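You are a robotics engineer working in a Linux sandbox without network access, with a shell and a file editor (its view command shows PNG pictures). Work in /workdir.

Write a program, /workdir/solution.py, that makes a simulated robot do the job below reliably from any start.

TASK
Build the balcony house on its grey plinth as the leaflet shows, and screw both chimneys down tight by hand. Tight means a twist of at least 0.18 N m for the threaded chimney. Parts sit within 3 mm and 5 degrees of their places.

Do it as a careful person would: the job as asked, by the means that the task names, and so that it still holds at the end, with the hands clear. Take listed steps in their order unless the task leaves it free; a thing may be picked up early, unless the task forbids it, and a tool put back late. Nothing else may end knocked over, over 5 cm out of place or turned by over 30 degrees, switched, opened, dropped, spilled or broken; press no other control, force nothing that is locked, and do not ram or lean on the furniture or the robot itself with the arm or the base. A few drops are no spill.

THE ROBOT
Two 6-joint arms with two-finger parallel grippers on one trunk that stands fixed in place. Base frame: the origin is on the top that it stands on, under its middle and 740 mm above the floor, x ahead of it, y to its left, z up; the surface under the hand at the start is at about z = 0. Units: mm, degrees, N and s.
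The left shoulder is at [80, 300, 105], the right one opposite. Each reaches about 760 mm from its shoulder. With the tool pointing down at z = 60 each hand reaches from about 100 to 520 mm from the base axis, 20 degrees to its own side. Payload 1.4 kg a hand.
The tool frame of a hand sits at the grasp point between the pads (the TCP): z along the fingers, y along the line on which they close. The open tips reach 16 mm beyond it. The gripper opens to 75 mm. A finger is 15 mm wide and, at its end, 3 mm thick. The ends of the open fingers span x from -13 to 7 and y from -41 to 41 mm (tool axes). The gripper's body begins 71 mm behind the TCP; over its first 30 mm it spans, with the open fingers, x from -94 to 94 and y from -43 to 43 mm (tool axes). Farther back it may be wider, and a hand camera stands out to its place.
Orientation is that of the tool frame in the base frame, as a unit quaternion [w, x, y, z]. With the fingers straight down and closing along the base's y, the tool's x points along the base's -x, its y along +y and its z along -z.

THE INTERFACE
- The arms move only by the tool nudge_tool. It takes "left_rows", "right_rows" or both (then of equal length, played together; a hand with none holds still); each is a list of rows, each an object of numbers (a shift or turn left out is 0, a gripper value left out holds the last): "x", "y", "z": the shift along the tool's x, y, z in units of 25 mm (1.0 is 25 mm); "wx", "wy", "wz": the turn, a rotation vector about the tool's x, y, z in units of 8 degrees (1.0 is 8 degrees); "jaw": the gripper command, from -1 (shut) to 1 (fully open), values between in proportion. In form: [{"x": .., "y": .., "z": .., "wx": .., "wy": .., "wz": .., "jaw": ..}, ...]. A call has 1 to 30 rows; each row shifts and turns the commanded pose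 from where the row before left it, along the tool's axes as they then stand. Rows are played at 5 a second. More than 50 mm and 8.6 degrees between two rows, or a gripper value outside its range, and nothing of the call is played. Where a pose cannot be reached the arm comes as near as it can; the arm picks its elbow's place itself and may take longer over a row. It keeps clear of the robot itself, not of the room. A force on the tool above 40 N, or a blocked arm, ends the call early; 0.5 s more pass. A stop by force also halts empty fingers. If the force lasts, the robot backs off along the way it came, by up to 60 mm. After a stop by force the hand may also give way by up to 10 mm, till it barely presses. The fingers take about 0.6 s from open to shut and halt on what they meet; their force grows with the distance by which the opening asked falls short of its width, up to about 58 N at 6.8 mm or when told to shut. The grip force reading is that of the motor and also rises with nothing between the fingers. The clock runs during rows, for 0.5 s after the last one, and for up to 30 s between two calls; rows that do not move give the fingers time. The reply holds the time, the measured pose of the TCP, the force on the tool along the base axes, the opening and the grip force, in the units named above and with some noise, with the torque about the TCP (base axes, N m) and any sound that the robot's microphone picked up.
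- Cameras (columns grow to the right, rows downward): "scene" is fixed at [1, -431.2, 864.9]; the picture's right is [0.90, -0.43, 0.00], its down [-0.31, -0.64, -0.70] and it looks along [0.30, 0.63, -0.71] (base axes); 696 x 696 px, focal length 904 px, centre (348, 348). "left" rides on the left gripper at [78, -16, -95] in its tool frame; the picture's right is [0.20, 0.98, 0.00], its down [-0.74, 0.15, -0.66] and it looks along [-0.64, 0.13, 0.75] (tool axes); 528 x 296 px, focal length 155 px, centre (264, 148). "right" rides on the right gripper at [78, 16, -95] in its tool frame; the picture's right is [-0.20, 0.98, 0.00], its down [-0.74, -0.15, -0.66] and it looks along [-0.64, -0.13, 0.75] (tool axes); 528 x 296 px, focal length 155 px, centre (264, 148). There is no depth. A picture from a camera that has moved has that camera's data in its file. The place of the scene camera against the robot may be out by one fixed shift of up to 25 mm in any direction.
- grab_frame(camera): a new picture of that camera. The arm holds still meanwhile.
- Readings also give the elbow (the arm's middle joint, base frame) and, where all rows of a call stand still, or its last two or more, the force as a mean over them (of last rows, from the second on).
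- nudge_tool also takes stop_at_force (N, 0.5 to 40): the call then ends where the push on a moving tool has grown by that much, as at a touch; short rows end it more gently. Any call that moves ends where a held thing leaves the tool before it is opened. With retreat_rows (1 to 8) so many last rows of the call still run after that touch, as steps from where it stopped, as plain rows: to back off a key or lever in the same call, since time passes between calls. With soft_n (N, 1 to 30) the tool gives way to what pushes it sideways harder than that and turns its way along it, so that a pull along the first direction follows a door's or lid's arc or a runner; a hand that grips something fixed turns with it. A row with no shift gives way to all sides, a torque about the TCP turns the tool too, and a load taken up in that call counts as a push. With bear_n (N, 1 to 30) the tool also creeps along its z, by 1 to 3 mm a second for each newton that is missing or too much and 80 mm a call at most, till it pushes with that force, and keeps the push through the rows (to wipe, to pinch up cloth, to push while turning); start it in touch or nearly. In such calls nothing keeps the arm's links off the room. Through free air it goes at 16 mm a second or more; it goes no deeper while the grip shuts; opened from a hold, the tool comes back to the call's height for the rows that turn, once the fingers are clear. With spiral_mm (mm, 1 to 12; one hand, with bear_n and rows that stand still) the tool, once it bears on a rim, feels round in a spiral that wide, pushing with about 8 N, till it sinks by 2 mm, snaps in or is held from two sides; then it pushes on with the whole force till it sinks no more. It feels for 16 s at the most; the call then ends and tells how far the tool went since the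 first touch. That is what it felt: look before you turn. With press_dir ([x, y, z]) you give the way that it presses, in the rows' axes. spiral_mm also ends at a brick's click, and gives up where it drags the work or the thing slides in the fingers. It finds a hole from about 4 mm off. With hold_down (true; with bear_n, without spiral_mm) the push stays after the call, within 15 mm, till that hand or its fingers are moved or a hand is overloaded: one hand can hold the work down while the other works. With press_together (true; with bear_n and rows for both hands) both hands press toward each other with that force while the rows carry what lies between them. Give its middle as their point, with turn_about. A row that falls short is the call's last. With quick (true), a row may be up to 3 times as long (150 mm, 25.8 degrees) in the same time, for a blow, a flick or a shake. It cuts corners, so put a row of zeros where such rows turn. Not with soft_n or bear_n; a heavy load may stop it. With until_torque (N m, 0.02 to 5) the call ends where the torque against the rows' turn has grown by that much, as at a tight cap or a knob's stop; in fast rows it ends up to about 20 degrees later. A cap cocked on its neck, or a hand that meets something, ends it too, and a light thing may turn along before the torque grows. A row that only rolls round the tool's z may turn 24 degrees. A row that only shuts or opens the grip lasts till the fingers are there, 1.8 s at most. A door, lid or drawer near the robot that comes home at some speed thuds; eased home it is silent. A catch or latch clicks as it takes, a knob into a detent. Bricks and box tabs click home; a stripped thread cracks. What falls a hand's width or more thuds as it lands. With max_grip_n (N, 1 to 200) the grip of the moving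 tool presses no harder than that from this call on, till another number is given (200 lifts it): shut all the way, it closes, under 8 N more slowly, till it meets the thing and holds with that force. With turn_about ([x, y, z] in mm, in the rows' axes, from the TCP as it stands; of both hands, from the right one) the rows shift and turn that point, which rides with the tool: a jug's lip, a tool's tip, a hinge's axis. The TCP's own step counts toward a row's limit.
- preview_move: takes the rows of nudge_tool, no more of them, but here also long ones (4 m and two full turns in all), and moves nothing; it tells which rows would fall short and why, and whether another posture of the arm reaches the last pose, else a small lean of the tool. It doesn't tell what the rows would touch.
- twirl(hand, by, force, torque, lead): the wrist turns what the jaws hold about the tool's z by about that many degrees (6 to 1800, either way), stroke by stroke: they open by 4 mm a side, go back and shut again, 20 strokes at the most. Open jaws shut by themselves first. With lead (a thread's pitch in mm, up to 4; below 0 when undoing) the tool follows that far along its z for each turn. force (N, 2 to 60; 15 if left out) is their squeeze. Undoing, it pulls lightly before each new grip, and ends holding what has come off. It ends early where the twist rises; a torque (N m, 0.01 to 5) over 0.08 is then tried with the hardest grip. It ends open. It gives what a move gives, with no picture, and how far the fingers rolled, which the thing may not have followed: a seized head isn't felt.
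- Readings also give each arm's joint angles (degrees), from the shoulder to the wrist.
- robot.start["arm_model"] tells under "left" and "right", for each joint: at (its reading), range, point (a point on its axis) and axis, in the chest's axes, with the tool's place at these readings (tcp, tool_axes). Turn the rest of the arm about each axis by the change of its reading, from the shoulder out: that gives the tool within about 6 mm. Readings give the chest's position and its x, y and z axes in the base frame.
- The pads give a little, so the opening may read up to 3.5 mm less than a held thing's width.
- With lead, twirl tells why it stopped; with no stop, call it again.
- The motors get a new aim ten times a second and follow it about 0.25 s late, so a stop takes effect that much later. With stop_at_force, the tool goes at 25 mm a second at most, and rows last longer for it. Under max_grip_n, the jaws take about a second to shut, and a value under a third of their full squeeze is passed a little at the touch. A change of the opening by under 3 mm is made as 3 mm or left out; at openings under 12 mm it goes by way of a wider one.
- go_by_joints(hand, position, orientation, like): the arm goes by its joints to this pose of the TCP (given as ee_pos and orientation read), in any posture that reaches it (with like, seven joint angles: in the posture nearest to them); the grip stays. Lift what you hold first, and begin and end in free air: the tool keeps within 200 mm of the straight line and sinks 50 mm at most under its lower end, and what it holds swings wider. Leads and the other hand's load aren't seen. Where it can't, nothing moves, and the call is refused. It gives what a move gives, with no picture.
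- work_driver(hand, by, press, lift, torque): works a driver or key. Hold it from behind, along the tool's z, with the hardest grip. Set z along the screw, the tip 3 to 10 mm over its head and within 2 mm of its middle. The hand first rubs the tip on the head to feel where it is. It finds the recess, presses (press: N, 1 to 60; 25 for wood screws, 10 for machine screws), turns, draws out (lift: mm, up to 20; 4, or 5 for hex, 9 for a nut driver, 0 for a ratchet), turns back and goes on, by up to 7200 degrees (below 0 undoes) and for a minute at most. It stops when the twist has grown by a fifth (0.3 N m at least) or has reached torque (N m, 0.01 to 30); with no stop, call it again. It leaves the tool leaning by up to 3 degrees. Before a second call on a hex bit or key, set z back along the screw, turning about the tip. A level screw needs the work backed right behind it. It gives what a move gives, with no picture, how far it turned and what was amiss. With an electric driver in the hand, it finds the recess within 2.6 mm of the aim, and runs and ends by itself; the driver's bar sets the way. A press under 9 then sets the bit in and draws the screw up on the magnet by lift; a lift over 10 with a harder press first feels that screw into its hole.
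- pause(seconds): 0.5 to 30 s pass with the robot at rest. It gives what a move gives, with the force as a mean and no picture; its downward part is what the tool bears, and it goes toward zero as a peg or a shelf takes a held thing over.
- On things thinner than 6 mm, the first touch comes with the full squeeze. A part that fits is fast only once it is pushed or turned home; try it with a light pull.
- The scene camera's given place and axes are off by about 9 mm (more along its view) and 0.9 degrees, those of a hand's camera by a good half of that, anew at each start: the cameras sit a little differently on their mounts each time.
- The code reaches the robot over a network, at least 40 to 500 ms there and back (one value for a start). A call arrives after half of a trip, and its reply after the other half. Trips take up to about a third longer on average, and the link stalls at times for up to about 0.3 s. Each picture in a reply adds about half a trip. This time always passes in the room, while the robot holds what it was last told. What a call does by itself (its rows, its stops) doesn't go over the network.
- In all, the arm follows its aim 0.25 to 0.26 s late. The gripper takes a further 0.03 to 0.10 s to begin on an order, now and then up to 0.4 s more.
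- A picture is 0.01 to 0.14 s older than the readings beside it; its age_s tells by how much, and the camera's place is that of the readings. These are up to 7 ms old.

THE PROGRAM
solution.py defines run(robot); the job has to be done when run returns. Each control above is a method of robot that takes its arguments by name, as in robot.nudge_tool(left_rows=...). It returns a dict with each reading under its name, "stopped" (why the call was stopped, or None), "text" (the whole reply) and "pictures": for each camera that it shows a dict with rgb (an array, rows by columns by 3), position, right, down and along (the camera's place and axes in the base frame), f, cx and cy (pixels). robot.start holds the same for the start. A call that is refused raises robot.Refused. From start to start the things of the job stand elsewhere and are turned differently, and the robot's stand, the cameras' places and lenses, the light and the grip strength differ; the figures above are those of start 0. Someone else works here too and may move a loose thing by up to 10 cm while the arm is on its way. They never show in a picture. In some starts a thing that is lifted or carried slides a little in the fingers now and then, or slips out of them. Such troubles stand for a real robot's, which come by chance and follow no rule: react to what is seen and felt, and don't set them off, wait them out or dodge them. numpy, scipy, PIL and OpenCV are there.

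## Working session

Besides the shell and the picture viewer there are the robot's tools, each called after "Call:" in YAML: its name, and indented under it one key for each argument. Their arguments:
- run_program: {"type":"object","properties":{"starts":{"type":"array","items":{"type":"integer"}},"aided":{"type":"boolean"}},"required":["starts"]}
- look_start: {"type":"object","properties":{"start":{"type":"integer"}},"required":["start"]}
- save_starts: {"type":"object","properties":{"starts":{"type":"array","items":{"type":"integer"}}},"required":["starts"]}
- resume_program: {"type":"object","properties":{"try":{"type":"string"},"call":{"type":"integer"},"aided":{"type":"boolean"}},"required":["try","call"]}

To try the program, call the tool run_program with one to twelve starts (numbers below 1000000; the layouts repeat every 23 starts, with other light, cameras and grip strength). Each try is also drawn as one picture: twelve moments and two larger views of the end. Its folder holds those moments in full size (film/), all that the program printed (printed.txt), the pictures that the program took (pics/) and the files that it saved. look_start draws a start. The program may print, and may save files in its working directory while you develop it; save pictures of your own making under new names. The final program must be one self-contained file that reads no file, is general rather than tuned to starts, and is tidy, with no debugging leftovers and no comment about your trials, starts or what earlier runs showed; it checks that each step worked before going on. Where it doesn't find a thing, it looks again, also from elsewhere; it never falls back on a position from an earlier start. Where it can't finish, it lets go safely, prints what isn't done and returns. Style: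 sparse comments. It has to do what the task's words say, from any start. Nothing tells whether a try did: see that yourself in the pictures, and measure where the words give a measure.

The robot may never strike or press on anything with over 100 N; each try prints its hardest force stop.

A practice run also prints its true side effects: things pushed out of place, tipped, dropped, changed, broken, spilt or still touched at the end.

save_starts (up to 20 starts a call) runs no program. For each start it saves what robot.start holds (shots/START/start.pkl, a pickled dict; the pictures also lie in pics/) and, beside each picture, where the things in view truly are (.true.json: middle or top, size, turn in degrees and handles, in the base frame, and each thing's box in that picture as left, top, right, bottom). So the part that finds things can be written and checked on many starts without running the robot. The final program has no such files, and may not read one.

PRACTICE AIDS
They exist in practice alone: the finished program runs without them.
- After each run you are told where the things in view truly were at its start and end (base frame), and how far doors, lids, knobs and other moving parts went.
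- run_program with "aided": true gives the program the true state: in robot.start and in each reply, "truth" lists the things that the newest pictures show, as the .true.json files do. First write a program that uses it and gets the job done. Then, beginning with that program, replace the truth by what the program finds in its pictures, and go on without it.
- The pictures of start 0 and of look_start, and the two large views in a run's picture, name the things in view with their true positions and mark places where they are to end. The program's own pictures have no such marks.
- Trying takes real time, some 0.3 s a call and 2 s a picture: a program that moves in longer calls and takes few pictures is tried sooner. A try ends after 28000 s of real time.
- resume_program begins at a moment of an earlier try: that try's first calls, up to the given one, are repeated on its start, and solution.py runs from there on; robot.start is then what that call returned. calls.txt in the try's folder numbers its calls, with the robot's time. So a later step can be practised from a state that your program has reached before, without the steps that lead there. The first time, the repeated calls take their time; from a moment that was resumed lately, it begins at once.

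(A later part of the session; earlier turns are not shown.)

```bash
cd /workdir && cat src/job.py
```

```text
from watch import *

# ---------------------------------------------------------------- handling parts

OVER_ENTRY = 24.0
GRIP_SPREAD = (1.2, 0.4, 1.2, 0.6, 1.5, 0.6)
SLIDE_SPREAD = (6, 0.3, 6, 0.5, 10, 0.5)


class Handler(Watch):
    def __init__(self, robot):
        super().__init__(robot)
        self.leg, self.shove_next = None, False

    def lose(self, part, why):
        self.forget(part)
        raise Setback(f"the {part.name} {why}")

    def refind(self, part, views):
        """Refines where a loose part lies."""
        before, tries = part.T, []
        for widely in (False, True)[:1 + (len(views) == 1)]:
            part.T = before
            if widely:
                part.loosen(9, 7)
                Matcher(views[0], part.shape.paint[0]).search([part], part, part.spread, self.parts)
            part.ground(2.5, 2.5)
            outlines = align(views, [part], [part] + [view.node for view in views], self.parts, FINE)
            merit = rate(part, [o for o in outlines if o.view is views[-1]], views[-1:], self.parts, 0.5)
            tries.append(((0.3 if merit is None else merit) - 0.04 * widely, part.T))
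        merit, part.T = max(tries, key=lambda t: t[0])
        log("refind", part.name, twist(inv(before) @ part.T), np.array([t[0] for t in tries]), getattr(part, "dbg", 0))  # DEV
        snap("refind" + part.name, views, outlines) if len(views) > 1 or merit < 0.4 else 0  # DEV
        if merit < 0.3 or one_hole_along(part, views, self.parts):
            part.T = before
            self.lose(part, "is not where it was")

    def grip(self, arm, part, take, opening, width):
        """Comes down on a part, looking at it on the way, and shuts the jaws."""
        self.travel(self.use(arm), arm.joints(backed(part.world @ take, TABLE_RISE)), opening)
        planned, views = part.world @ take, [self.look(arm)]
        self.refind(part, views)
        over = min(apply(part.world, part.shape.corners)[:, 2].max() - apply(planned, PAD * UP)[2] + 17, 50)
        if apart(planned, part.world @ take)[0] < 7:
            arm.settle(backed(part.world @ take, over), 2.0)
            views.append(self.look(arm))
            self.refind(part, views)
        tool, within = part.world @ take, min((opening - width) / 6, 1.5)
        if self.take_stock([views[-1], self.scene()]) or len(views) == 1 or apart(planned, tool)[0] > 7:
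            raise Setback("a part has been moved")
        if norm((arm.tool - backed(tool, over))[:2, 3]) > 1.3 * within:
            arm.settle(backed(tool, over), within)
        try:
            arm.settle(tool, 1.0, 12)
        except Setback:
            self.lose(part, "could not be reached")
        log("at grasp", twist(inv(tool) @ arm.tool), (arm.tool - tool)[:3, 3])  # DEV
        arm.jaws(0)
        log("shut", arm.width, width, (arm.tool - tool)[:3, 3])  # DEV
        if not -4.5 < arm.width - width < 3.5:
            arm.jaws(opening)
            self.lose(part, "is not in the fingers as it should be")

    def pick(self, leg):
        arm, part, self.leg = leg.arm, leg.part, leg
        self.grip(arm, part, leg.take, leg.opening, leg.width)
        off = apply(inv(arm.tool) @ part.world @ leg.take, PAD * UP) * (1, 0, 1)
        part.T, part.parent = shift(-PAD * UP) @ inv(leg.grasp), Node(shift(off), arm.node, GRIP_SPREAD)
        arm.load(part)
        arm.line(raised(arm.tool, CARRY_HEIGHT + 2), 10)
        self.measure_hold(arm)

    def slipped(self, arm):
        return arm.held and arm.width < self.leg.width - 5

    def check_grip(self, arm):
        if self.slipped(arm):
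            raise Setback(f"the {arm.held.name} slipped out of the fingers")

    def measure_hold(self, arm, at_house=False):
        """Refines where the held part sits in the fingers, and where the house stands; tells whether it is seen there."""
        self.check_grip(arm)
        part, hold, views = arm.held, arm.held.parent, [self.look(arm)]
        if at_house:
            views.append(self.scene())
            self.refind_house(views)
        before, tries = hold.T, []
        for widen in (0, 0.5, 1, 2):
            hold.T = before
            if widen:
                Matcher(views[0], part.shape.paint[0]).search([part], hold, widen * np.array(SLIDE_SPREAD), self.parts)
            hold.put(hold.T, GRIP_SPREAD)
            outlines = align(views[:1], [part], [hold], self.parts, FINE)
            share, amount = agreement(outlines)
            by_chance = 2.5 / max(amount, 5)
            merit = (share - 0.06 * widen - by_chance) * (share > 0.5) if widen else share
            tries.append((merit * amount ** 0.3, hold.T, hold.prior, share + by_chance))
            log("hold try", widen, share, amount, twist(inv(before) @ hold.T), level=2)  # DEV
            if share > 0.72 - 0.1 * widen - 0.6 * by_chance:
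                break
        hold.T, hold.prior, share = max(tries, key=lambda t: t[0])[1:]
        if at_house:
            self.plinth.ground(1.0, 0.6)
            outlines = align(views, [part, *self.house()], [hold, self.plinth, views[1].node], self.parts, FINE[1:])
        log("hold", part.name, twist(shift(-PAD * UP) @ hold.T), np.array([t[0] for t in tries]), [np.round(agreement(outlines, part, v), 2) for v in views])  # DEV
        snap("hold" + part.name, views, outlines)  # DEV
        return share > 0.35

    def let_go(self, arm, rise):
        part = arm.held
        part.T, part.parent, part.base = part.world, None, 0.0
        arm.jaws(opening_for(self.leg.width))
        arm.load(None)
        arm.line(backed(arm.tool, rise), 16)

    def tool_for(self, arm, pose):
        return pose @ inv(arm.held.world) @ arm.tool

    def haul(self, arm, tool):
        arm.follow(self.low_route(arm, tool))
        self.check_grip(arm)

    def check_room(self, arm, tool, planned, rise):
        """Makes sure that a tool pose still works when it is no longer the planned one."""
        distance, angle = apart(tool, planned)
        if distance > 40 or angle > 25 or max(distance, angle) > 6 and self.strain(
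                arm, backed(tool, 2), opening_for(arm.width), self.obstacles(arm), rise) == np.inf:
            raise Setback(f"the {arm.held.name} has slid in the fingers, or its place has moved")

    def lower(self, arm, tool, height, step):
        """Goes down to a height over a tool pose; tells how far short of it the hand stays."""
        arm.line(raised(tool, height), step, touching=True)
        log("lower", height, (arm.tool - raised(tool, height))[:3, 3], rotvec((arm.tool @ inv(tool))[:3, :3]), arm.force)  # DEV
        self.check_grip(arm)
        return arm.tool[2, 3] - tool[2, 3] - height

    def set_down(self, arm, place, rest):
        part, planned = arm.held, self.tool_for(arm, place)
        self.haul(arm, backed(planned, CARRY_HEIGHT))
        self.measure_hold(arm)
        tool = self.tool_for(arm, place)
        self.check_room(arm, tool, planned, TABLE_RISE)
        arm.settle(raised(tool, 8), 2.0)
        if self.lower(arm, tool, -2.5 * (bottom(part.name, place) < 1), 5) > 7:
            self.reserved = hulls(part.name, place) + self.reserved
            raise Setback(f"something is under the {part.name}")
        arm.ease()
        self.let_go(arm, TABLE_RISE)
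        part.T = rest
        self.refind(part, [self.look(arm)])

    def put_aside(self, arm):
        """Sets the held part down wherever that can be done as it sits in the fingers."""
        part = arm.held
        if not self.measure_hold(arm) and norm((part.middle - self.plinth.middle)[:2]) < 70:
            self.let_go(arm, 40)
            self.lose(part, "sits in the fingers in no known way")
        for height, spare in itertools.product((0, 4, 10, 20), (False, True)):
            places, rested, cost = self.free_places(part, 400, spare)
            places = raised(places, height)
            cost += self.strain(arm, self.tool_for(arm, places), opening_for(arm.width), self.obstacles(arm), TABLE_RISE)
            if (cost < np.inf).any():
                return self.set_down(arm, places[cost.argmin()], rested[cost.argmin()])
        raise Setback(f"found no place to put the {part.name} down")

    def work_loose(self, part):
        """Has a part that can't be gripped looked for anew, or, every other time, pushed into the open."""
        self.shove_next = not self.shove_next
        if not self.shove_next:
            arm, tool, slide = self.plan_shove(part)
            log("SHOVE", part.name, part.middle, slide, arm.hand, tool[:3, 3], tool[:3, 2])  # DEV
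            self.travel(self.use(arm), arm.joints(backed(tool, TABLE_RISE)), 0)
            arm.settle(raised(tool, 20), 1.5)
            arm.settle(tool, 1.0, 10)
            arm.line(shift(slide) @ tool, 4, touching=True)
            arm.line(backed(shift(slide - 4 * unit(slide)) @ tool, TABLE_RISE))
            part.T = shift(slide) @ part.T
        self.lose(part, "lay where it could not be gripped")


# ---------------------------------------------------------------- the job

FEEL_OFFSETS = [(0, 0), (0, 0), (1.3, 0), (-1.3, 0), (0, 1.3), (0, -1.3), (1.8, 1.8), (-1.8, -1.8), (1.8, -1.8), (-1.8, 1.8)]
SEAT_PLAY = 2.2
THREAD_START = 4.5
STROKE = 90.0
SNUG, TIGHT = 0.12, 0.31
MOST_SETBACKS = 12


class Job(Handler):
    def __init__(self, robot):
        super().__init__(robot)
        self.drag, self.fitted, self.tight, self.high = None, {}, set(), set()
        self.turned = collections.Counter()

    def fit(self, leg, step):
        """Brings the held part over its guide, feels it in and lowers it to its seat."""
        arm, part = leg.arm, leg.part
        planned = self.seat(step) @ leg.twin @ leg.grasp

        def seated():
            tool = self.tool_for(arm, self.seat(step) @ leg.twin)
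            release = max(step.release + planned[2, 3] - tool[2, 3], step.release) if step.release else 0
            self.check_room(arm, raised(tool, release), raised(planned, step.release), step.entry - release + 10)
            return tool, release or -2.5

        self.haul(arm, raised(seated()[0], step.entry + OVER_ENTRY))
        self.measure_hold(arm, True)
        inside = max(step.entry - 10, -2.5)
        for offset in FEEL_OFFSETS:
            arm.settle(raised(seated()[0], step.entry + 7), 1.5, 8)
            self.measure_hold(arm, True)
            tool, end = seated()
            tool = shift(self.plinth.world[:3, :2] @ offset) @ tool
            arm.settle(raised(tool, step.entry + 4), 0.5, 8)
            self.dev_relative(part, step)  # DEV
            if self.lower(arm, tool, inside, 4) < (8.3 if step.name == "chimney" else 5):
                break
            arm.line(raised(tool, step.entry + 10), 8)
        else:
            raise Setback(f"the {part.name} would not go in")
        for height in np.linspace(inside, end, math.ceil(abs(inside - end) / 45) + 1)[1:]:
            if self.lower(arm, tool, height, 9) > 14:
                break
        arm.ease()
        self.dev_relative(part, step)  # DEV

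    def seat(self, step):
        return self.named(step.host)[0].world @ shift(step.seat)

    def gauge(self, arm, step, heights):
        """Tells how high over its seat a fitted part stands; None if it is not on its guide."""
        part, level = self.fitted[step].part, (inv(self.plinth.world) @ self.seat(step))[2, 3]
        seated = raised(part.T, level - part.T[2, 3])
        for again in range(3):
            part.T, tries = seated, []
            views = self.views_of(part.middle, 2, 260) if again else [self.look(arm)]
            views.append(self.scene())
            self.refind_house(views, part)
            for height in heights:
                part.put(raised(seated, height), (0.5, 0.5, 3, 0.6, 0.6, 6 if step.name == "chimney" else 0.5))
                outlines = align(views, [part], [part], self.parts, FINE[1:])
                merit = rate(part, outlines, views, self.parts) or 0
                tries.append((merit * agreement(outlines)[1] ** 0.3, merit, part.T))
                if height > 4 + step.release and max(t[1] for t in tries) > 0.62:
                    break
            _, merit, part.T = max(tries, key=lambda t: t[0])
            high = part.T[2, 3] - level
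            log("gauge", part.name, twist(inv(seated) @ part.T), merit, [(round(t[1], 2), round(t[2][2, 3] - level, 1)) for t in tries[:4]], getattr(part, "dbg", 0))  # DEV
            snap("gauge" + part.name, views, [Outline(v, part, self.parts) for v in views])  # DEV
            self.dev_relative(part, step)  # DEV
            if one_hole_along(part, views, self.parts):
                continue
            if merit > 0.35 if again else merit > 0.45 and high < rest_height(step) + SEAT_PLAY:
                return high
        return None

    def confirm(self, step):
        """Sees that a part has gone home, and helps it down if it hasn't."""
        leg = self.fitted[step]
        arm, part = leg.arm, leg.part
        opening = 0 if step.release else opening_for(leg.width)
        for last in (False, False, True):
            high = self.gauge(arm, step, np.arange(0, step.entry + 2, 3.5))
            if high is None:
                del self.fitted[step]
                self.lose(part, "is not in its place")
            if high < rest_height(step) + SEAT_PLAY:
                part.T = raised(part.T, rest_height(step) - high)
                return self.high.discard(step)
            on_top = part.shape.high[0, 2] - apply(leg.grasp, PAD * UP)[2] + 8
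            tool = raised(part.world @ leg.grasp, on_top if step.release else 0)
            if last or self.strain(arm, tool, opening, self.things([part]), 45) == np.inf:
                return self.high.add(step)
            self.travel(self.use(arm), arm.joints(raised(tool, 45)), opening)
            arm.settle(tool, 1.0, 8)
            arm.jaws(0)
            self.lower(arm, tool, rest_height(step) - high - 6, 4)
            arm.ease()
            arm.jaws(opening)
            arm.line(raised(arm.tool, 50))

    def screw(self, step):
        """Gives a chimney some strokes, and small steps once it grows snug, till it is tight."""
        arm, part = self.use(self.builder()), self.fitted[step].part
        width = PINCHES["chimney"][0][2]
        opening, outward = opening_for(width), heading(part.middle - arm.foot)

        def tools(yaw, height=0.0):
            return shift(part.middle + (7 + height) * UP) @ rz(yaw) @ ry(180 - lean) @ shift(-PAD * UP)

        def swing(a, b, height, **options):
            arc = np.linspace(a, b, math.ceil(abs(b - a) / 7.6 + 0.01) + 1)[1:]
            return arm.play(arm.joints(tools(arc, height)), touching=height < 0, **options)

        ways = []
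        for lean, start in itertools.product(TURNING_LEAN + np.array([0, -7, 7, 14]), outward + np.arange(15, 76, 15)):
            arc = tools(start - np.linspace(0, STROKE, 7))
            ways.append((self.strain(arm, arc, opening, self.things([part]), 35).max(), lean, start))
        cost, lean, start = min(ways, key=lambda way: way[0])
        if cost == np.inf:
            raise Setback("there is no room to turn the chimney")
        yaw = start - (start - heading(part.world[:, 0])) % 45
        self.travel(arm, arm.joints(tools(yaw, 35)), opening)
        arm.settle(tools(yaw, 20), 2.0)
        twists = []
        for stroke in range(6):
            if stroke:
                swing(yaw, start, 0)
                yaw = start
            if norm((arm.tool - tools(yaw))[:3, 3] * (1, 1, 0.4)) > 1.6:
                arm.settle(tools(yaw), 1.2, 12)
            arm.jaws(0)
            if abs(arm.width - width) > 5.5:
                raise Setback("the chimney is not between the fingers")
            first = heading(arm.tool[:, 2])
            if not twists or twists[-1] < SNUG:
                swing(yaw, start - STROKE, -2, until_torque=SNUG)
                twists.append(arm.torque[2])
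                yaw += wrap(heading(arm.tool[:, 2]) - yaw)
            while yaw > start - STROKE + 3 and not is_tight(twists):
                swing(yaw, yaw - 7.5, -2)
                twists.append(arm.torque[2])
                yaw -= 7.5
            if twists[-1] > SNUG:
                arm.ease()
            angle = wrap(first - heading(arm.tool[:, 2]))
            part.T = raised(part.T @ rz(-angle), -angle / 360)
            self.turned[step] += angle
            log("stroke", self.turned[step], arm.width, np.array(twists[-8:]), (arm.tool - tools(yaw))[:3, 3])  # DEV
            arm.jaws(opening)
            if is_tight(twists):
                break
        arm.line(raised(arm.tool, 35))
        high = self.gauge(arm, step, (0, 2.2, THREAD_START))
        if high is None:
            del self.fitted[step], self.turned[step]
            self.lose(part, "has come off its rod")
        if is_tight(twists):
            if high > 3 and self.turned[step] < 900:
                raise Setback("the chimney binds before it is down")
            self.tight.add(step)
        elif self.turned[step] > 3000:
            raise Setback("the chimney does not come tight")

    def slide_plinth(self):
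        drag, plinth = self.drag, self.plinth
        arm, opening = drag.arm, opening_for(drag.width)
        self.grip(arm, plinth, drag.grasp, opening, drag.width)
        grasp = inv(plinth.world) @ arm.tool
        tools = drag.path @ grasp
        arm.play(arm.joints(np.concatenate([straight(a, b, 4)[1:] for a, b in zip(tools, tools[1:])])), touching=True)
        arm.ease()
        plinth.T, self.drag, self.reserved = arm.tool @ inv(grasp), None, self.reserved[-2:]
        log("dragged", twist(inv(drag.path[-1]) @ plinth.T), arm.width)  # DEV
        arm.jaws(opening)
        arm.line(raised(arm.tool, TABLE_RISE))
        self.refind_house([self.look(arm), self.scene()])

    def prepare_site(self):
        if self.drag is None:
            self.drag = self.plan_drag(self.plinth)
            self.reserved = [hulls("plinth", T)[0] for T in self.drag.path] + [
                capsule(np.eye(4), self.drag.path[-1][:3, 3], self.drag.arm.foot, 45)]
            log("drag planned", apart(self.drag.path[0], self.drag.path[-1]))  # DEV
        in_way = [p for p in self.loose() if not p.racked and sweep_gaps(self.drag.path[None, 1:], p)[0] < 6]
        if in_way:
            self.carry(self.next_leg(in_way[0]))
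        else:
            self.slide_plinth()

    def carry(self, leg, step=None):
        log("LEG", leg.part.name, leg.arm.hand, "final" if leg.final else leg.place[:2, 3], "pinch", apply(leg.grasp, PAD * UP), "lean", np.degrees(np.arccos(-leg.grasp[2, 2])), self.dbg)  # DEV
        self.pick(leg)
        if not leg.final:
            place = leg.place @ leg.twin
            self.check_room(leg.arm, self.tool_for(leg.arm, place), place @ leg.grasp, TABLE_RISE)
            return self.set_down(leg.arm, place, leg.rest @ leg.twin)
        try:
            self.fit(leg, step)
        except Setback:
            if not self.slipped(leg.arm) or norm((leg.part.world - self.seat(step))[:2, 3]) > 25:
                raise
        self.let_go(leg.arm, min(step.entry + OVER_ENTRY, 60))
        self.adopt(leg, step)

    def adopt(self, leg, step):
        part, seat, self.fitted[step] = leg.part, self.seat(step), leg
        twin = rz(heading((inv(seat) @ part.T)[:, 0])) if step.name == "chimney" else leg.twin
        part.T, part.parent = inv(self.plinth.world) @ seat @ twin, self.plinth
        self.confirm(step)

    def undone(self):
        return [step for step in STEPS if step not in (self.tight if step.name == "chimney" else self.fitted)]

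    def advance(self, step):
        if not self.surveyed:
            return self.survey()
        if step in self.fitted:
            return self.screw(step)
        parts = [part for part in self.loose() if part.name == step.name]
        if not parts:
            raise Setback(f"the {step.name} is not to be found")
        if not self.fitted and not self.handy(self.plinth, 7):
            return self.prepare_site()
        seat = self.seat(step)
        part = min(parts, key=lambda p: norm(p.middle - seat[:3, 3]) - 1000 * bool(self.leg and p is self.leg.part))
        level = raised(part.world, seat[2, 3] - part.world[2, 3])
        distance, angle = apart(level, seat @ twins(step.name))
        if self.leg and self.leg.final and self.leg.part.name == step.name and self.setbacks < 4 and (
                distance[0] < 3 and angle.min() < (23 if step.name == "chimney" else 10)):
            return self.adopt(self.leg._replace(part=part), step)
        self.carry(self.next_leg(part, raised(seat, step.release), step.entry - step.release + OVER_ENTRY), step)

    def clear_hands(self):
        for arm in self.arms:
            if arm.held:
                arm.jaws(0)
            if self.slipped(arm):
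                self.forget(arm.held)
                arm.load(None)
            cramped = self.clearance(arm, arm.q[None], arm.width, self.obstacles(arm), self.unknown_height)[0] < 8
            if cramped and not arm.held:
                arm.jaws(opening_for(arm.width) if arm.squeeze > 5 else arm.width)
                arm.line(backed(arm.tool, np.clip(self.unknown_height + 30 - arm.tool[2, 3], 50, 130)), 14)
            if arm.held:
                arm.line(raised(arm.tool, 20), 10)
                self.put_aside(arm)

    def recover(self, step):
        """Frees the hands after a setback, and finds the house and the parts again."""
        self.drag = None
        self.clear_hands()
        if not self.surveyed:
            return
        fell = self.just_lost
        if not fell:
            self.refind_house(self.views_of(self.plinth.middle, 2, 300) + [self.scene()])
        self.search({step.name} - {part.name for part in self.loose()} if step not in self.fitted else ())
        rail, balusters = ([s for s in self.fitted if s.name == name] for name in ("handrail", "baluster"))
        for easily_upset in (rail or balusters) * fell:
            self.confirm(easily_upset)

    def build(self):
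        shaken, left = False, len(STEPS)
        for _ in range(200):
            checkpoint(self)  # DEV
            if len(self.undone()) < left:
                self.setbacks, left = 0, len(self.undone())
            if not left or self.setbacks > MOST_SETBACKS:
                break
            try:
                if shaken:
                    self.recover(self.undone()[0])
                shaken = False
                try:
                    self.advance(self.undone()[0])
                except Stuck as stuck:
                    self.work_loose(stuck.part)
            except (Setback, self.robot.Refused) as why:
                print("Setback:", why)
                log("SETBACK", why); versus_truth(self)  # DEV
                self.setbacks, shaken = self.setbacks + 1, True

    def finish(self):
        for action in [self.clear_hands] * 2 + [functools.partial(self.park, arm) for arm in self.arms]:
            with contextlib.suppress(Setback, self.robot.Refused):
                action()
        left = [f"{step.name} sits high" for step in self.high] + [
            f"{step.name} not {'tight' if step in self.fitted else 'fitted'}" for step in self.undone()]
        print("Not done: " + ", ".join(left) if left else "The house is built and both chimneys are tight.")
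    def dev_relative(self, part, step): relative_truth(self, part, step)  # DEV


def rest_height(step):
    return THREAD_START if step.name == "chimney" else 0.0


def is_tight(twists):
    """Tight by two readings in a row, or by a lasting lower one when the house turns along."""
    return sum(twists[-2:]) > 2 * TIGHT or len(twists) > 4 and min(twists[-5:]) > 0.22


def run(robot):
    job = Job(robot)
    job.build()
    job.finish()
```

```bash
cd /workdir && cat src/parts.py src/arm.py dev.py fin.py fin2.py
```

```text
from solid import *

# ---------------------------------------------------------------- the kit and the robot's body

PEG_PITCH = 36
PEG_X = [k * PEG_PITCH for k in (-1.5, -0.5, 0.5, 1.5)]


def storey(height, slots, half, frame, paint):
    solids = [box(WHITE, -70, 70, -10.5, 23.3, 0, height)]
    walls = [-70] + [x + k * half for x in slots for k in BOTH] + [70]
    solids += [box(WHITE, a, b, -20, -10.5, 0, height) for a, b in zip(walls[::2], walls[1::2])]
    for x in slots:
        solids.append(box(paint, x - half, x + half, -20, -10.5, 0, 4.7))
        solids += [box(paint, x + k * frame, x + k * (frame + 8), -23.3, -20, 0, height - 0.8)
                   for k in BOTH]
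    return solids + [hole(45 * k, 0.3, z, 4.2) for k in BOTH for z in (0, height)]


def panel(paint, half, pane, sill):
    return [box(paint, -half, half, -4, 4, 0, 62.8)] + [
        patch(DARK, 1.3 * k, pane * k, y, sill, 57) for k in BOTH for y in (-4, 4)]


SOLIDS = {
    "plinth": [box(STONE, -84.7, 84.7, -59.7, 59.7, 0, 19.7)]
    + [drum(STEEL, 45 * k, 28, 19.7, 212, 2.9) for k in BOTH]
    + [box(BLUE, 68 * k - 4.2, 68 * k + 4.2, -36.2, -27.8, 19.7, 90) for k in BOTH],
    "ground storey": storey(70, [0], 18.5, 15, BLUE)
    + [patch(RED, 23 * k, 70 * k, -20, 0, 20) for k in BOTH]
    + [patch(BLUE, 34.3 * k, 55.7 * k, -20, 30, 55) for k in BOTH],
    "door": panel(GREEN, 18, 11.8, 40.2),
    "floor": [box(BROWN, -78, 78, -27.5, 47.5, 0, 6.8), box(BROWN, -78, 78, -47.5, -27.5, 0, 17.8)]
    + [hole(45 * k, 22.5, z, 4.6) for k in BOTH for z in (0, 6.8)]
    + [hole(x, -37.5, 17.8, 4.8) for x in PEG_X],
    "upper storey": storey(72, [-30, 30], 14.5, 11, RED),
    "shutter": panel(YELLOW, 14, 8.9, 43),
    "baluster": [drum(BLUE, 0, 0, *d, sides=12) for d in (
        (0, 10, 3.8), (10, 13.5, 6.3), (13.5, 19, 4.4, 6.2), (19, 29.3, 6.2, 4.4),
        (29.3, 32, 6.3), (32, 39.4, 2.9))],
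    "handrail": [box(RED, -70, 70, -8, 8, 0, 10.8)] + [hole(x, 0, z, 4) for x in PEG_X for z in (0, 10.8)],
    "roof": [beam(CLAY, -88, 88, [(-46, 0), (46, 0), (46, 5), (11, 21.5), (-11, 21.5), (-46, 5)]),
             box(CLAY, -88, 88, -11, 11, 20, 36)] + [hole(45 * k, 0, z, 4) for k in BOTH for z in (0, 36)],
    "chimney": [drum(WHITE, 0, 0, *d, sides=8) for d in (
        (0, 24, 10.1), (24, 26.8, 12.1), (26.8, 30, 12.1, 5.8))] + [hole(0, 0, z, 5.4) for z in (0, 30)],
    "door rack": [box(WOOD, -85, 85, -15, 15, 0, 17.8)],
    "peg rack": [box(WOOD, -85, 85, -14, 14, 0, 15)]
    + [hole(x, 0, 15, 5) for x in (-63, -21, 21, 63)],
    "leaflet": [beam(PAPER, -210, 210, [(-96.5, 0), (-94, 0), (39, 264), (37, 265)]),
                box(PAPER, -210, 210, -90, 96.5, 0, 1.5)],
}
SHAPES = {name: Shape(solids) for name, solids in SOLIDS.items()}

# Sections of a finger from its tip back: z, least x, inner and outer y.
FINGER = np.array([(14.6, -4.4, 0, 2.75), (3.6, -16, 0.4, 4.8), (-11.8, -29.3, 0.95, 7.6),
                   (-51.2, -63.5, 3.4, 24.2), (-62, -100, 4.1, 26)])
FINGER_FACE = 5.8
# Capsules round the arm: frame, two ends, radius.
LIMBS = [(0, (0, 0, -85), (5, 0, -30), 45), (1, (0, -16, 0), (0, 16, 0), 40),
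         (1, (0, 0, 40), (0, 0, 230), 35), (2, (0, -16, 0), (0, 16, 0), 40),
         (2, (-55, -16, 20), (-55, 16, 20), 36), (2, (-52, 0, 40), (0, 0, 250), 31),
         (3, (0, -12, 0), (0, 12, 0), 34), (3, (-70, 0, 72), (0, 0, 72), 34),
         (3, (-10, 0, 20), (-10, 0, 60), 34), (5, (0, 0, 0), (0, 0, 65), 30)]
MAST = [((-12, 0, 0), (-12, 0, 35), 66), ((-15, 0, 60), (-165, 0, 580), 36),
        ((-155, 0, 600), (-145, 0, 740), 60)]


@functools.lru_cache(8)
def hand_shape(width, rim):
    half = width / 2
    solids = [box(ROBOT, -102, 8 + rim, -max(43, half + 26 + rim), max(43, half + 26 + rim), -130, -64 + rim)]
    for k in BOTH:
        rings = [np.array([(x - rim, a - rim, z), (FINGER_FACE + rim, a - rim, z),
                           (FINGER_FACE + rim, b + rim, z), (x - rim, b + rim, z)]) + (0, half, rim)
                 for z, x, a, b in FINGER]
        solids += [(ROBOT, a * (1, k, 1), b * (1, k, 1), "sharp") for a, b in zip(rings, rings[1:])]
    return Shape(solids)


LIMB_SHAPES = {k: Shape([limb(a, b, r + 3) for j, a, b, r in LIMBS if j == k]) for k in (0, 1, 2, 3, 5)}
LIMB_SHAPES[6] = Shape([box(ROBOT, -15, 100, -36, 36, -135, -104)])
MAST_BODY = Node(np.eye(4), shape=Shape([limb(*m) for m in MAST]))
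from find import *

# ---------------------------------------------------------------- the arms

# True less read: joint zeros, sag per N m, the camera's mount, the foot's place, joint 1's play.
ERROR_MEAN = np.r_[np.zeros(6), 0, 0.04, 0.05, 0.3, 0.85, 0, np.zeros(6), 0, 0, 0, 0, -1, 0, 0.15]
ERROR_SPREAD = np.r_[1, 1, 1, 2.5, 2.5, 2.5, 0.01, 0.03, 0.07, 0.12, 0.3, 0.01,
                     4, 4, 4, 0.6, 0.6, 0.6, 10, 4, 4, 0.4, 0.5, 0.1, 0.04]
FRICTION_BAND = np.array([0.24, 0.48, 0.58, 0.42, 0.38, 0.42])
FULLY_OPEN = 75.0


class Setback(Exception):
    """A step did not work out; the job goes on from what is seen next."""


class Arm:
    """One arm. Its poses are true ones, converted to and from readings by an error model."""

    def __init__(self, robot, hand):
        self.robot, self.hand, self.foot = robot, hand, foot(hand)
        self.error, self.node = ERROR_MEAN.copy(), Node(np.eye(4))
        self.expected, self.certainty = ERROR_MEAN.copy(), np.diag(ERROR_SPREAD ** -2)
        self.swing, self.q, self.held, self.other, self.balks = 0.0, None, None, None, []
        self.note(robot.start)
        self.aim, self.sag, self.doubt = self.q, np.zeros(6), np.ones(6)
        self.given_mount = inv(fk(hand, self.q)) @ camera_pose(robot.start["pictures"][hand])

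    def model(self, q, swing=0.0, error=None):
        e = self.error if error is None else error
        q = q + e[:6] + e[6:12] * gravity_moments(self.hand, q)
        q[..., 0] -= e[24] * swing
        return self.stand(e) @ np.array(frames(self.hand, q))

    def stand(self, error):
        return shift(self.foot) @ untwist(error[18:24]) @ shift(-self.foot)

    def mount(self, error=None):
        return self.given_mount @ untwist((self.error if error is None else error)[12:18])

    def joints(self, T):
        q = ik(self.hand, inv(self.stand(self.error)) @ T) - self.error[:6]
        q[..., 0] += self.error[24] * self.swing
        return q - self.error[6:12] * gravity_moments(self.hand, q)

    @property
    def tool(self):
        return self.node.T

    def bodies(self):
        links = self.model(self.q)
        return [Node(links[k], shape=shape) for k, shape in LIMB_SHAPES.items()] + [
            Node(self.tool, shape=hand_shape(round(self.width), 2.5))]

    def note_pose(self, reading):
        q = ik(self.hand, reading)
        if self.q is not None:
            self.swing = float(np.clip(self.swing + (q[0] - self.q[0]) / 0.15, -1, 1))
        self.q = q
        self.node.T = self.model(q, self.swing)[-1]

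    def note(self, reply):
        self.width = float(reply[self.hand + "_gripper_width"])
        self.squeeze = float(reply[self.hand + "_grip_force"])
        self.torque = np.array(reply[self.hand + "_wrist_torque"])
        reading = shift(reply[self.hand + "_ee_pos"])
        reading[:3, :3] = Rotation.from_quat(np.roll(reply[self.hand + "_orientation"], -1)).as_matrix()
        self.note_pose(reading)
        self.reply, self.force = reply, np.array(reply[self.hand + "_force"])  # DEV

    def send(self, rows, **options):
        """Plays rows; tells whether they were cut short. A stop ends both arms' aims where they stand."""
        for k in range(0, len(rows), 30):
            reply = self.robot.nudge_tool(**{self.hand + "_rows": rows[k:k + 30]}, **options)
            self.note(reply)
            record(self, len(rows))  # DEV
            if reply["stopped"]:
                self.other.note(reply)
                self.other.aim = self.other.q
            if reply["stopped"] or "out of reach" in reply["text"]:
                self.aim = self.q
                return True
        return False

    def play(self, path, opening=None, touching=False, slack=2.0, **options):
        """Runs through joint readings, aiming beyond them by what friction and weight hold back."""
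        path = np.r_[[self.q], np.clip(path, LOW + 1, HIGH - 1.2)]
        lead = (self.aim - self.q - self.sag).clip(-slack * FRICTION_BAND, slack * FRICTION_BAND)
        aims, run = [fk(self.hand, self.aim)], np.zeros(6)
        for before, q in zip(path, path[1:]):
            way, run = np.sign(q - before), (run + q - before).clip(-0.8, 0.8)
            share = abs(q - before) / np.where(way * lead < FRICTION_BAND, 0.25, 1.5)
            lead = lead + (way * FRICTION_BAND - lead) * np.minimum(share, 1)
            self.aim = q + self.sag + lead
            aim = fk(self.hand, self.aim)
            distance, angle = apart(aims[-1], aim)
            aims += list(straight(aims[-1], aim, 45)[1:]) if distance > 48 or angle > 8.4 else [aim]
        steps = twist(inv(np.array(aims[:-1])) @ np.array(aims[1:])) / (25, 25, 25, 8, 8, 8)
        rows = [dict(zip(("x", "y", "z", "wx", "wy", "wz"), step)) for step in steps.tolist()]
        if opening is not None:
            rows[0]["jaw"] = self.jaw_value(opening)
        self.wanted = path[-1]  # DEV
        stopped = self.send(rows, **options)
        lag = path[-1] - self.q
        if not stopped and not touching and abs(lag).max() < 2:
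            gain = (abs(run) > 0.7) * self.doubt / (self.doubt + 1)
            self.sag, self.doubt = (self.sag + gain * lag).clip(-1.5, 1.5), self.doubt * (1 - gain) + 0.03
        return stopped

    def balk(self, goal):
        self.balks.append(goal)
        raise Setback(f"the {self.hand} arm was held up")

    def follow(self, path, opening=None):
        if self.play(path, opening) or abs(self.q - path[-1]).max() > 6:
            self.balk(path[-1])
        distance, angle = apart(*fk(self.hand, np.array([self.q, path[-1]])))
        if not self.held and (distance > 13 or angle > 2.8):
            log("aim reset", distance, angle)  # DEV
            self.aim = self.aim + self.q - path[-1]

    @staticmethod
    def jaw_value(opening):
        return float(np.clip(2 * opening / FULLY_OPEN - 1, -1, 1))

    def jaws(self, opening):
        self.send([{"jaw": self.jaw_value(opening)}])

    def load(self, part):
        self.held, self.sag, self.doubt = part, np.zeros(6), np.array([0.1, 1, 1, 1, 0.5, 0.2]) * (1 if part else 0.3)

    def ease(self):
        self.play([self.q], slack=0)

    def line(self, T, step=20.0, **options):
        return self.play(self.joints(straight(self.tool, T, step)[1:]), **options)

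    def settle(self, T, within=0.7, step=20.0):
        """Goes straight to a pose and works off what friction and load leave over."""
        goal, beyond = T, np.zeros(3)
        for again in range(6):
            stopped = self.line(shift(beyond) @ goal, step)
            miss = (T - self.tool)[:3, 3]
            miss[2] -= miss[2].clip(-1.5, 1.5)
            askew = apart(self.tool, T)[1] > 0.6 + within / 2
            if stopped or norm(miss) > 14 or norm(miss * (1, 1, 0.7)) < within and not askew:
                break
            goal = T if askew else shift(miss) @ self.tool
            beyond = (beyond + 0.6 * miss * (abs(miss) > 2.5) * bool(again)).clip(-4, (4, 4, 8))
        if stopped or norm(miss) > 5:
            self.balk(self.joints(T))
import pickle, time, json, sys, io, traceback
cv2.setNumThreads(1)
np.set_printoptions(precision=2, suppress=True, linewidth=220, legacy='1.25')
sys.path.insert(0, '/workdir')
from vw import overlay, mont
NAME={'house plinth':'plinth','ground storey':'ground storey','upper storey':'upper storey','balcony floor':'floor','tiled roof':'roof','handrail':'handrail','baluster':'baluster','threaded chimney':'chimney','house door':'door','balcony shutter':'shutter'}
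import ctypes; TRIM = ctypes.CDLL(None).malloc_trim
class Proxy:
    def __init__(s, robot): s.r = robot; s.n = 0; s.start = robot.start; s.Refused = robot.Refused; s.clock = 0; s.truth = None
    def __getattr__(s, name):
        def call(**k):
            if os.path.exists('/workdir/STOP') or os.path.exists('STOP'): raise RuntimeError('stop file')
            TRIM(0)
            out = getattr(s.r, name)(**k); s.n += 1; s.clock = out.get('clock', s.clock); s.truth = out.get('truth', s.truth)
            TRUTH.append((s.n, [(NAME[t['name']], t['centre'], t['yaw']) for t in s.truth or [] if t['name'] in NAME]))
            if out.get('stopped'): log('STOPPED', out['stopped'])
            for line in out.get('text', '').splitlines():
                if not line.startswith(('clock', 'left_', 'right_', 'chest', 'stopped', 'stops so far')) and 'joints allow' not in line and name != 'grab_frame': log('HEARD', line[:200])
            return out
        return call
PROXY = None; TRUTH = []
def log(*a, level=1):
    a = [round(float(x), 2) if isinstance(x, (float, np.floating)) else np.array(x, float) if isinstance(x, tuple) else x for x in a]
    with open('log.txt', 'a') as f: print(f'[{PROXY.n} {PROXY.clock:.0f}s cpu{time.process_time():.0f}]' if level == 1 else '    ', *a, file=f)
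def snap(tag, views, outlines=()):
    mont([overlay(v, outlines, size=(520, 400)) for v in views], 3, f's_{PROXY.n:04d}_{tag.replace(" ", "")}.jpg')
class Saver(pickle.Pickler):
    def persistent_id(s, o):
        if isinstance(o, Proxy): return 'PROXY'
        if isinstance(o, type) and globals().get(o.__name__) is o: return o.__name__
        if isinstance(o, Shape):
            for k, v in SHAPES.items():
                if v is o: return 'shape:' + k
class Loader(pickle.Unpickler):
    def persistent_load(s, k): return SHAPES[k[6:]] if k.startswith('shape:') else globals()[k]
def save(o, name):
    with open(name, 'wb') as f: Saver(f).dump(o)
def checkpoint(job):
    job.dev_shots = None; save(job, f'ck_{PROXY.n}.pkl')
def versus_truth(job):
    out = []
    for p in job.parts:
        c = [t for t in PROXY.truth or [] if NAME.get(t['name']) == p.name]
        if c:
            t = min(c, key=lambda t: norm(p.middle - t['centre'])); d = p.middle - t['centre']
            out.append(f"{p.name[:3]} {d[0]:.0f},{d[1]:.0f},{d[2]:.0f}" + (f"/{wrap(heading(p.world[:, 0]) - t['yaw'], 360 / SYMMETRY.get(p.name, 1)):.0f}" if p.name != 'baluster' else ''))
    log('vs truth', ' | '.join(out))
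def relative_truth(job, part, step):
    tr = PROXY.truth or []
    pl = [t for t in tr if t['name'] == 'house plinth']; c = [t for t in tr if NAME.get(t['name']) == part.name]
    if pl and c:
        t = min(c, key=lambda t: norm(part.middle - t['centre'])); P = shift(np.subtract(pl[0]['centre'], (0, 0, 106))) @ rz(pl[0]['yaw'])
        seat = apply(inv(job.plinth.world) @ job.seat(step), part.shape.middle)
        log('   TRUE rel', apply(inv(P), t['centre']) - seat, wrap(t['yaw'] - pl[0]['yaw']), 'tilt', t.get('tilt'), 'est', apply(inv(job.plinth.world), part.middle) - seat, rotvec((inv(job.plinth.world) @ part.world)[:3, :3]) if part.name not in SYMMETRY else '', 'plinth', pl[0]['centre'], pl[0]['yaw'])
MOVES = []
def record(arm, n): MOVES.append((PROXY.n, arm.hand, n, getattr(arm, 'wanted', arm.q), arm.q, arm.aim, arm.sag, arm.force, arm.held.name if arm.held else None))
def keep_views(job, views):
    if len([f for f in os.listdir('.') if f.startswith('views_')]) < 8: save((job, views, PROXY.truth), f'views_{PROXY.n}.pkl')
def final_truth(job):
    seen = {}
    for p in ((0, -30, 110), (0, -30, 50), (0, 28, 200)):
        job.tour(job.builder(), [apply(job.plinth.world, p)], 330)
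        for t in PROXY.truth or []: seen[t['name'], tuple(t['centre'])] = t
    job.scene()
    for t in PROXY.truth or []: seen[t['name'], tuple(t['centre'])] = t
    pl = [t for t in seen.values() if t['name'] == 'house plinth'][0]
    P = shift(np.subtract(pl['centre'], (0, 0, 106))) @ rz(pl['yaw'])
    log('FINAL', ' | '.join(f"{NAME[t['name']][:3]} {np.round(apply(inv(P), t['centre']), 1)} {wrap(t['yaw'] - pl['yaw']):.0f} t{t.get('tilt')}" for t in seen.values() if t['name'] in NAME))
CFG = json.load(open('/workdir/cfg.json'))
START = os.getcwd().split('start')[-1]
LUCK = np.random.default_rng([CFG.get('seed', 0), int(START) if START.isdigit() else 0])
_haul, _advance = Job.haul, Job.advance
def haul(self, arm, tool):
    name = arm.held.name; self.dev_drops = getattr(self, 'dev_drops', [])
    if self.dev_drops.count(name) < CFG.get('inject', {}).get(START, []).count(name[:3]) and self.leg.final:
        self.dev_drops.append(name)
        path = self.low_route(arm, tool); k = min(len(path) - 2, int(len(path) * LUCK.uniform(0.4, 1.4)))
        arm.play(path[:k]); log('INJECT', name, k, len(path), arm.held.middle)
        arm.play(path[k:k + 2], arm.width + 12); arm.jaws(0)
        raise Setback('injected drop')
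    _haul(self, arm, tool)
def advance(self, step):
    if STEPS.index(step) >= CFG.get('steps', 99) or PROXY.clock > CFG.get('clock', 1e9): raise RuntimeError('enough')
    if CFG.get('noscrew') and START in CFG['noscrew'] and step in self.fitted: return self.tight.add(step)
    self.dev_shoves = getattr(self, 'dev_shoves', [])
    if START in CFG.get('shove', []) and step.name in getattr(self, 'dev_drops', []) and step.name not in self.dev_shoves:
        c = [p for p in self.loose() if p.name == step.name]
        if c: self.dev_shoves.append(step.name); self.shove_next = True; raise Stuck(c[-1])
    _advance(self, step)
Job.haul, Job.advance = haul, advance
def run(robot):
    global PROXY
    PROXY = Proxy(robot)
    try:
        if robot.start.get('clock', 1) > 0:
            f = open('/workdir/resume.txt').read().split(); PROXY.n = int(f[1])
            job = Loader(open(f'/workdir/runs/{f[0]}/ck_{f[1]}.pkl', 'rb')).load()
        else:
            job = Job(PROXY)
        job.build()
        if PROXY.truth and not job.undone(): final_truth(job)
        job.finish()
    except Exception: log(traceback.format_exc())
    pickle.dump(MOVES, open('moves.pkl', 'wb')); pickle.dump(TRUTH, open('truth.pkl', 'wb'))
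import sys,glob,re,numpy as np
want={'gro':[(0,27.7,54.7)],'flo':[(0,5.5,98.6)],'upp':[(0,27.7,132.5)],'roo':[(0,28,186.5)],'doo':[(0,12.5,56.5)],'shu':[(30,12.5,133),(-30,12.5,133)],'bal':[(x,-32,117.5) for x in(-54,-18,18,54)],'han':[(0,-32,135)],'chi':[(45,28,220),(-45,28,220)]}
for d in sorted(glob.glob(f'runs/{sys.argv[1]}_*')):
    L=open(d+'/log.txt').read().splitlines(); f=[l for l in L if ' FINAL ' in l]
    out=[]; n=set()
    if f:
        for m in re.finditer(r'(\w{3}) \[([^\]]*)\] (-?\d+) t',f[0]):
            if m[1]=='pli': continue
            p=np.array(m[2].split(),float); e=np.linalg.norm(p-want[m[1]],axis=1); n.add((m[1],e.argmin()))
            a=0 if m[1] in('bal','chi') else abs((int(m[3])+90)%180-90) if m[1] in ('roo','han','doo','shu') else abs(int(m[3]))
            out.append((e.min(),a,m[1],int(m[3])))
    st=[l for l in L if ' stroke ' in l]; tw=[re.findall(r'\[([^\]]*)\]',l)[1].split()[-3:] for l in st]
    print(d[5:],len(n),'worst %.1f %s'%(max(out)[0],max(out)[2]) if out else '','ang',max(o[1] for o in out) if out else '', 'flipped',[o[2] for o in out if o[2] in('doo','shu') and abs(o[3])>90],[ (l.split()[4],t) for l,t in zip(st,tw) if float(t[-1])>0.25],'thuds',sum('thud' in l for l in L),'crack',sum('crack' in l for l in L))
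import sys,glob,re,numpy as np,collections
np.set_printoptions(precision=1,suppress=True,linewidth=200)
exec(open('fin.py').read().splitlines()[1])
A=collections.defaultdict(list)
for r in sys.argv[1:]:
  for d in sorted(glob.glob(f'runs/{r}_*')):
    f=[l for l in open(d+'/log.txt') if ' FINAL ' in l]
    if not f: continue
    E={}
    for m in re.finditer(r'(\w{3}) \[([^\]]*)\] (-?\d+) t',f[0]):
        if m[1]=='pli': continue
        p=np.array(m[2].split(),float); e=p-want[m[1]]; k=np.linalg.norm(e,axis=1).argmin(); E[m[1],k]=e[k]
    c=(E['chi',0]+E['chi',1])[:2]/3
    for (n,k),e in E.items():
        if abs(e).max()<9: A[n].append(e[:2]-c)
    g=lambda n: np.mean([e[:2]-c for (m,k),e in E.items() if m==n],0)
    print(d[5:],*[f'{n} {g(n)}' for n in ('gro','upp','flo','bal','han','roo')])
for n,v in A.items(): v=np.array(v); print(n,len(v),v.mean(0),v.std(0),np.linalg.norm(v-v.mean(0),axis=1).max().round(1))
```

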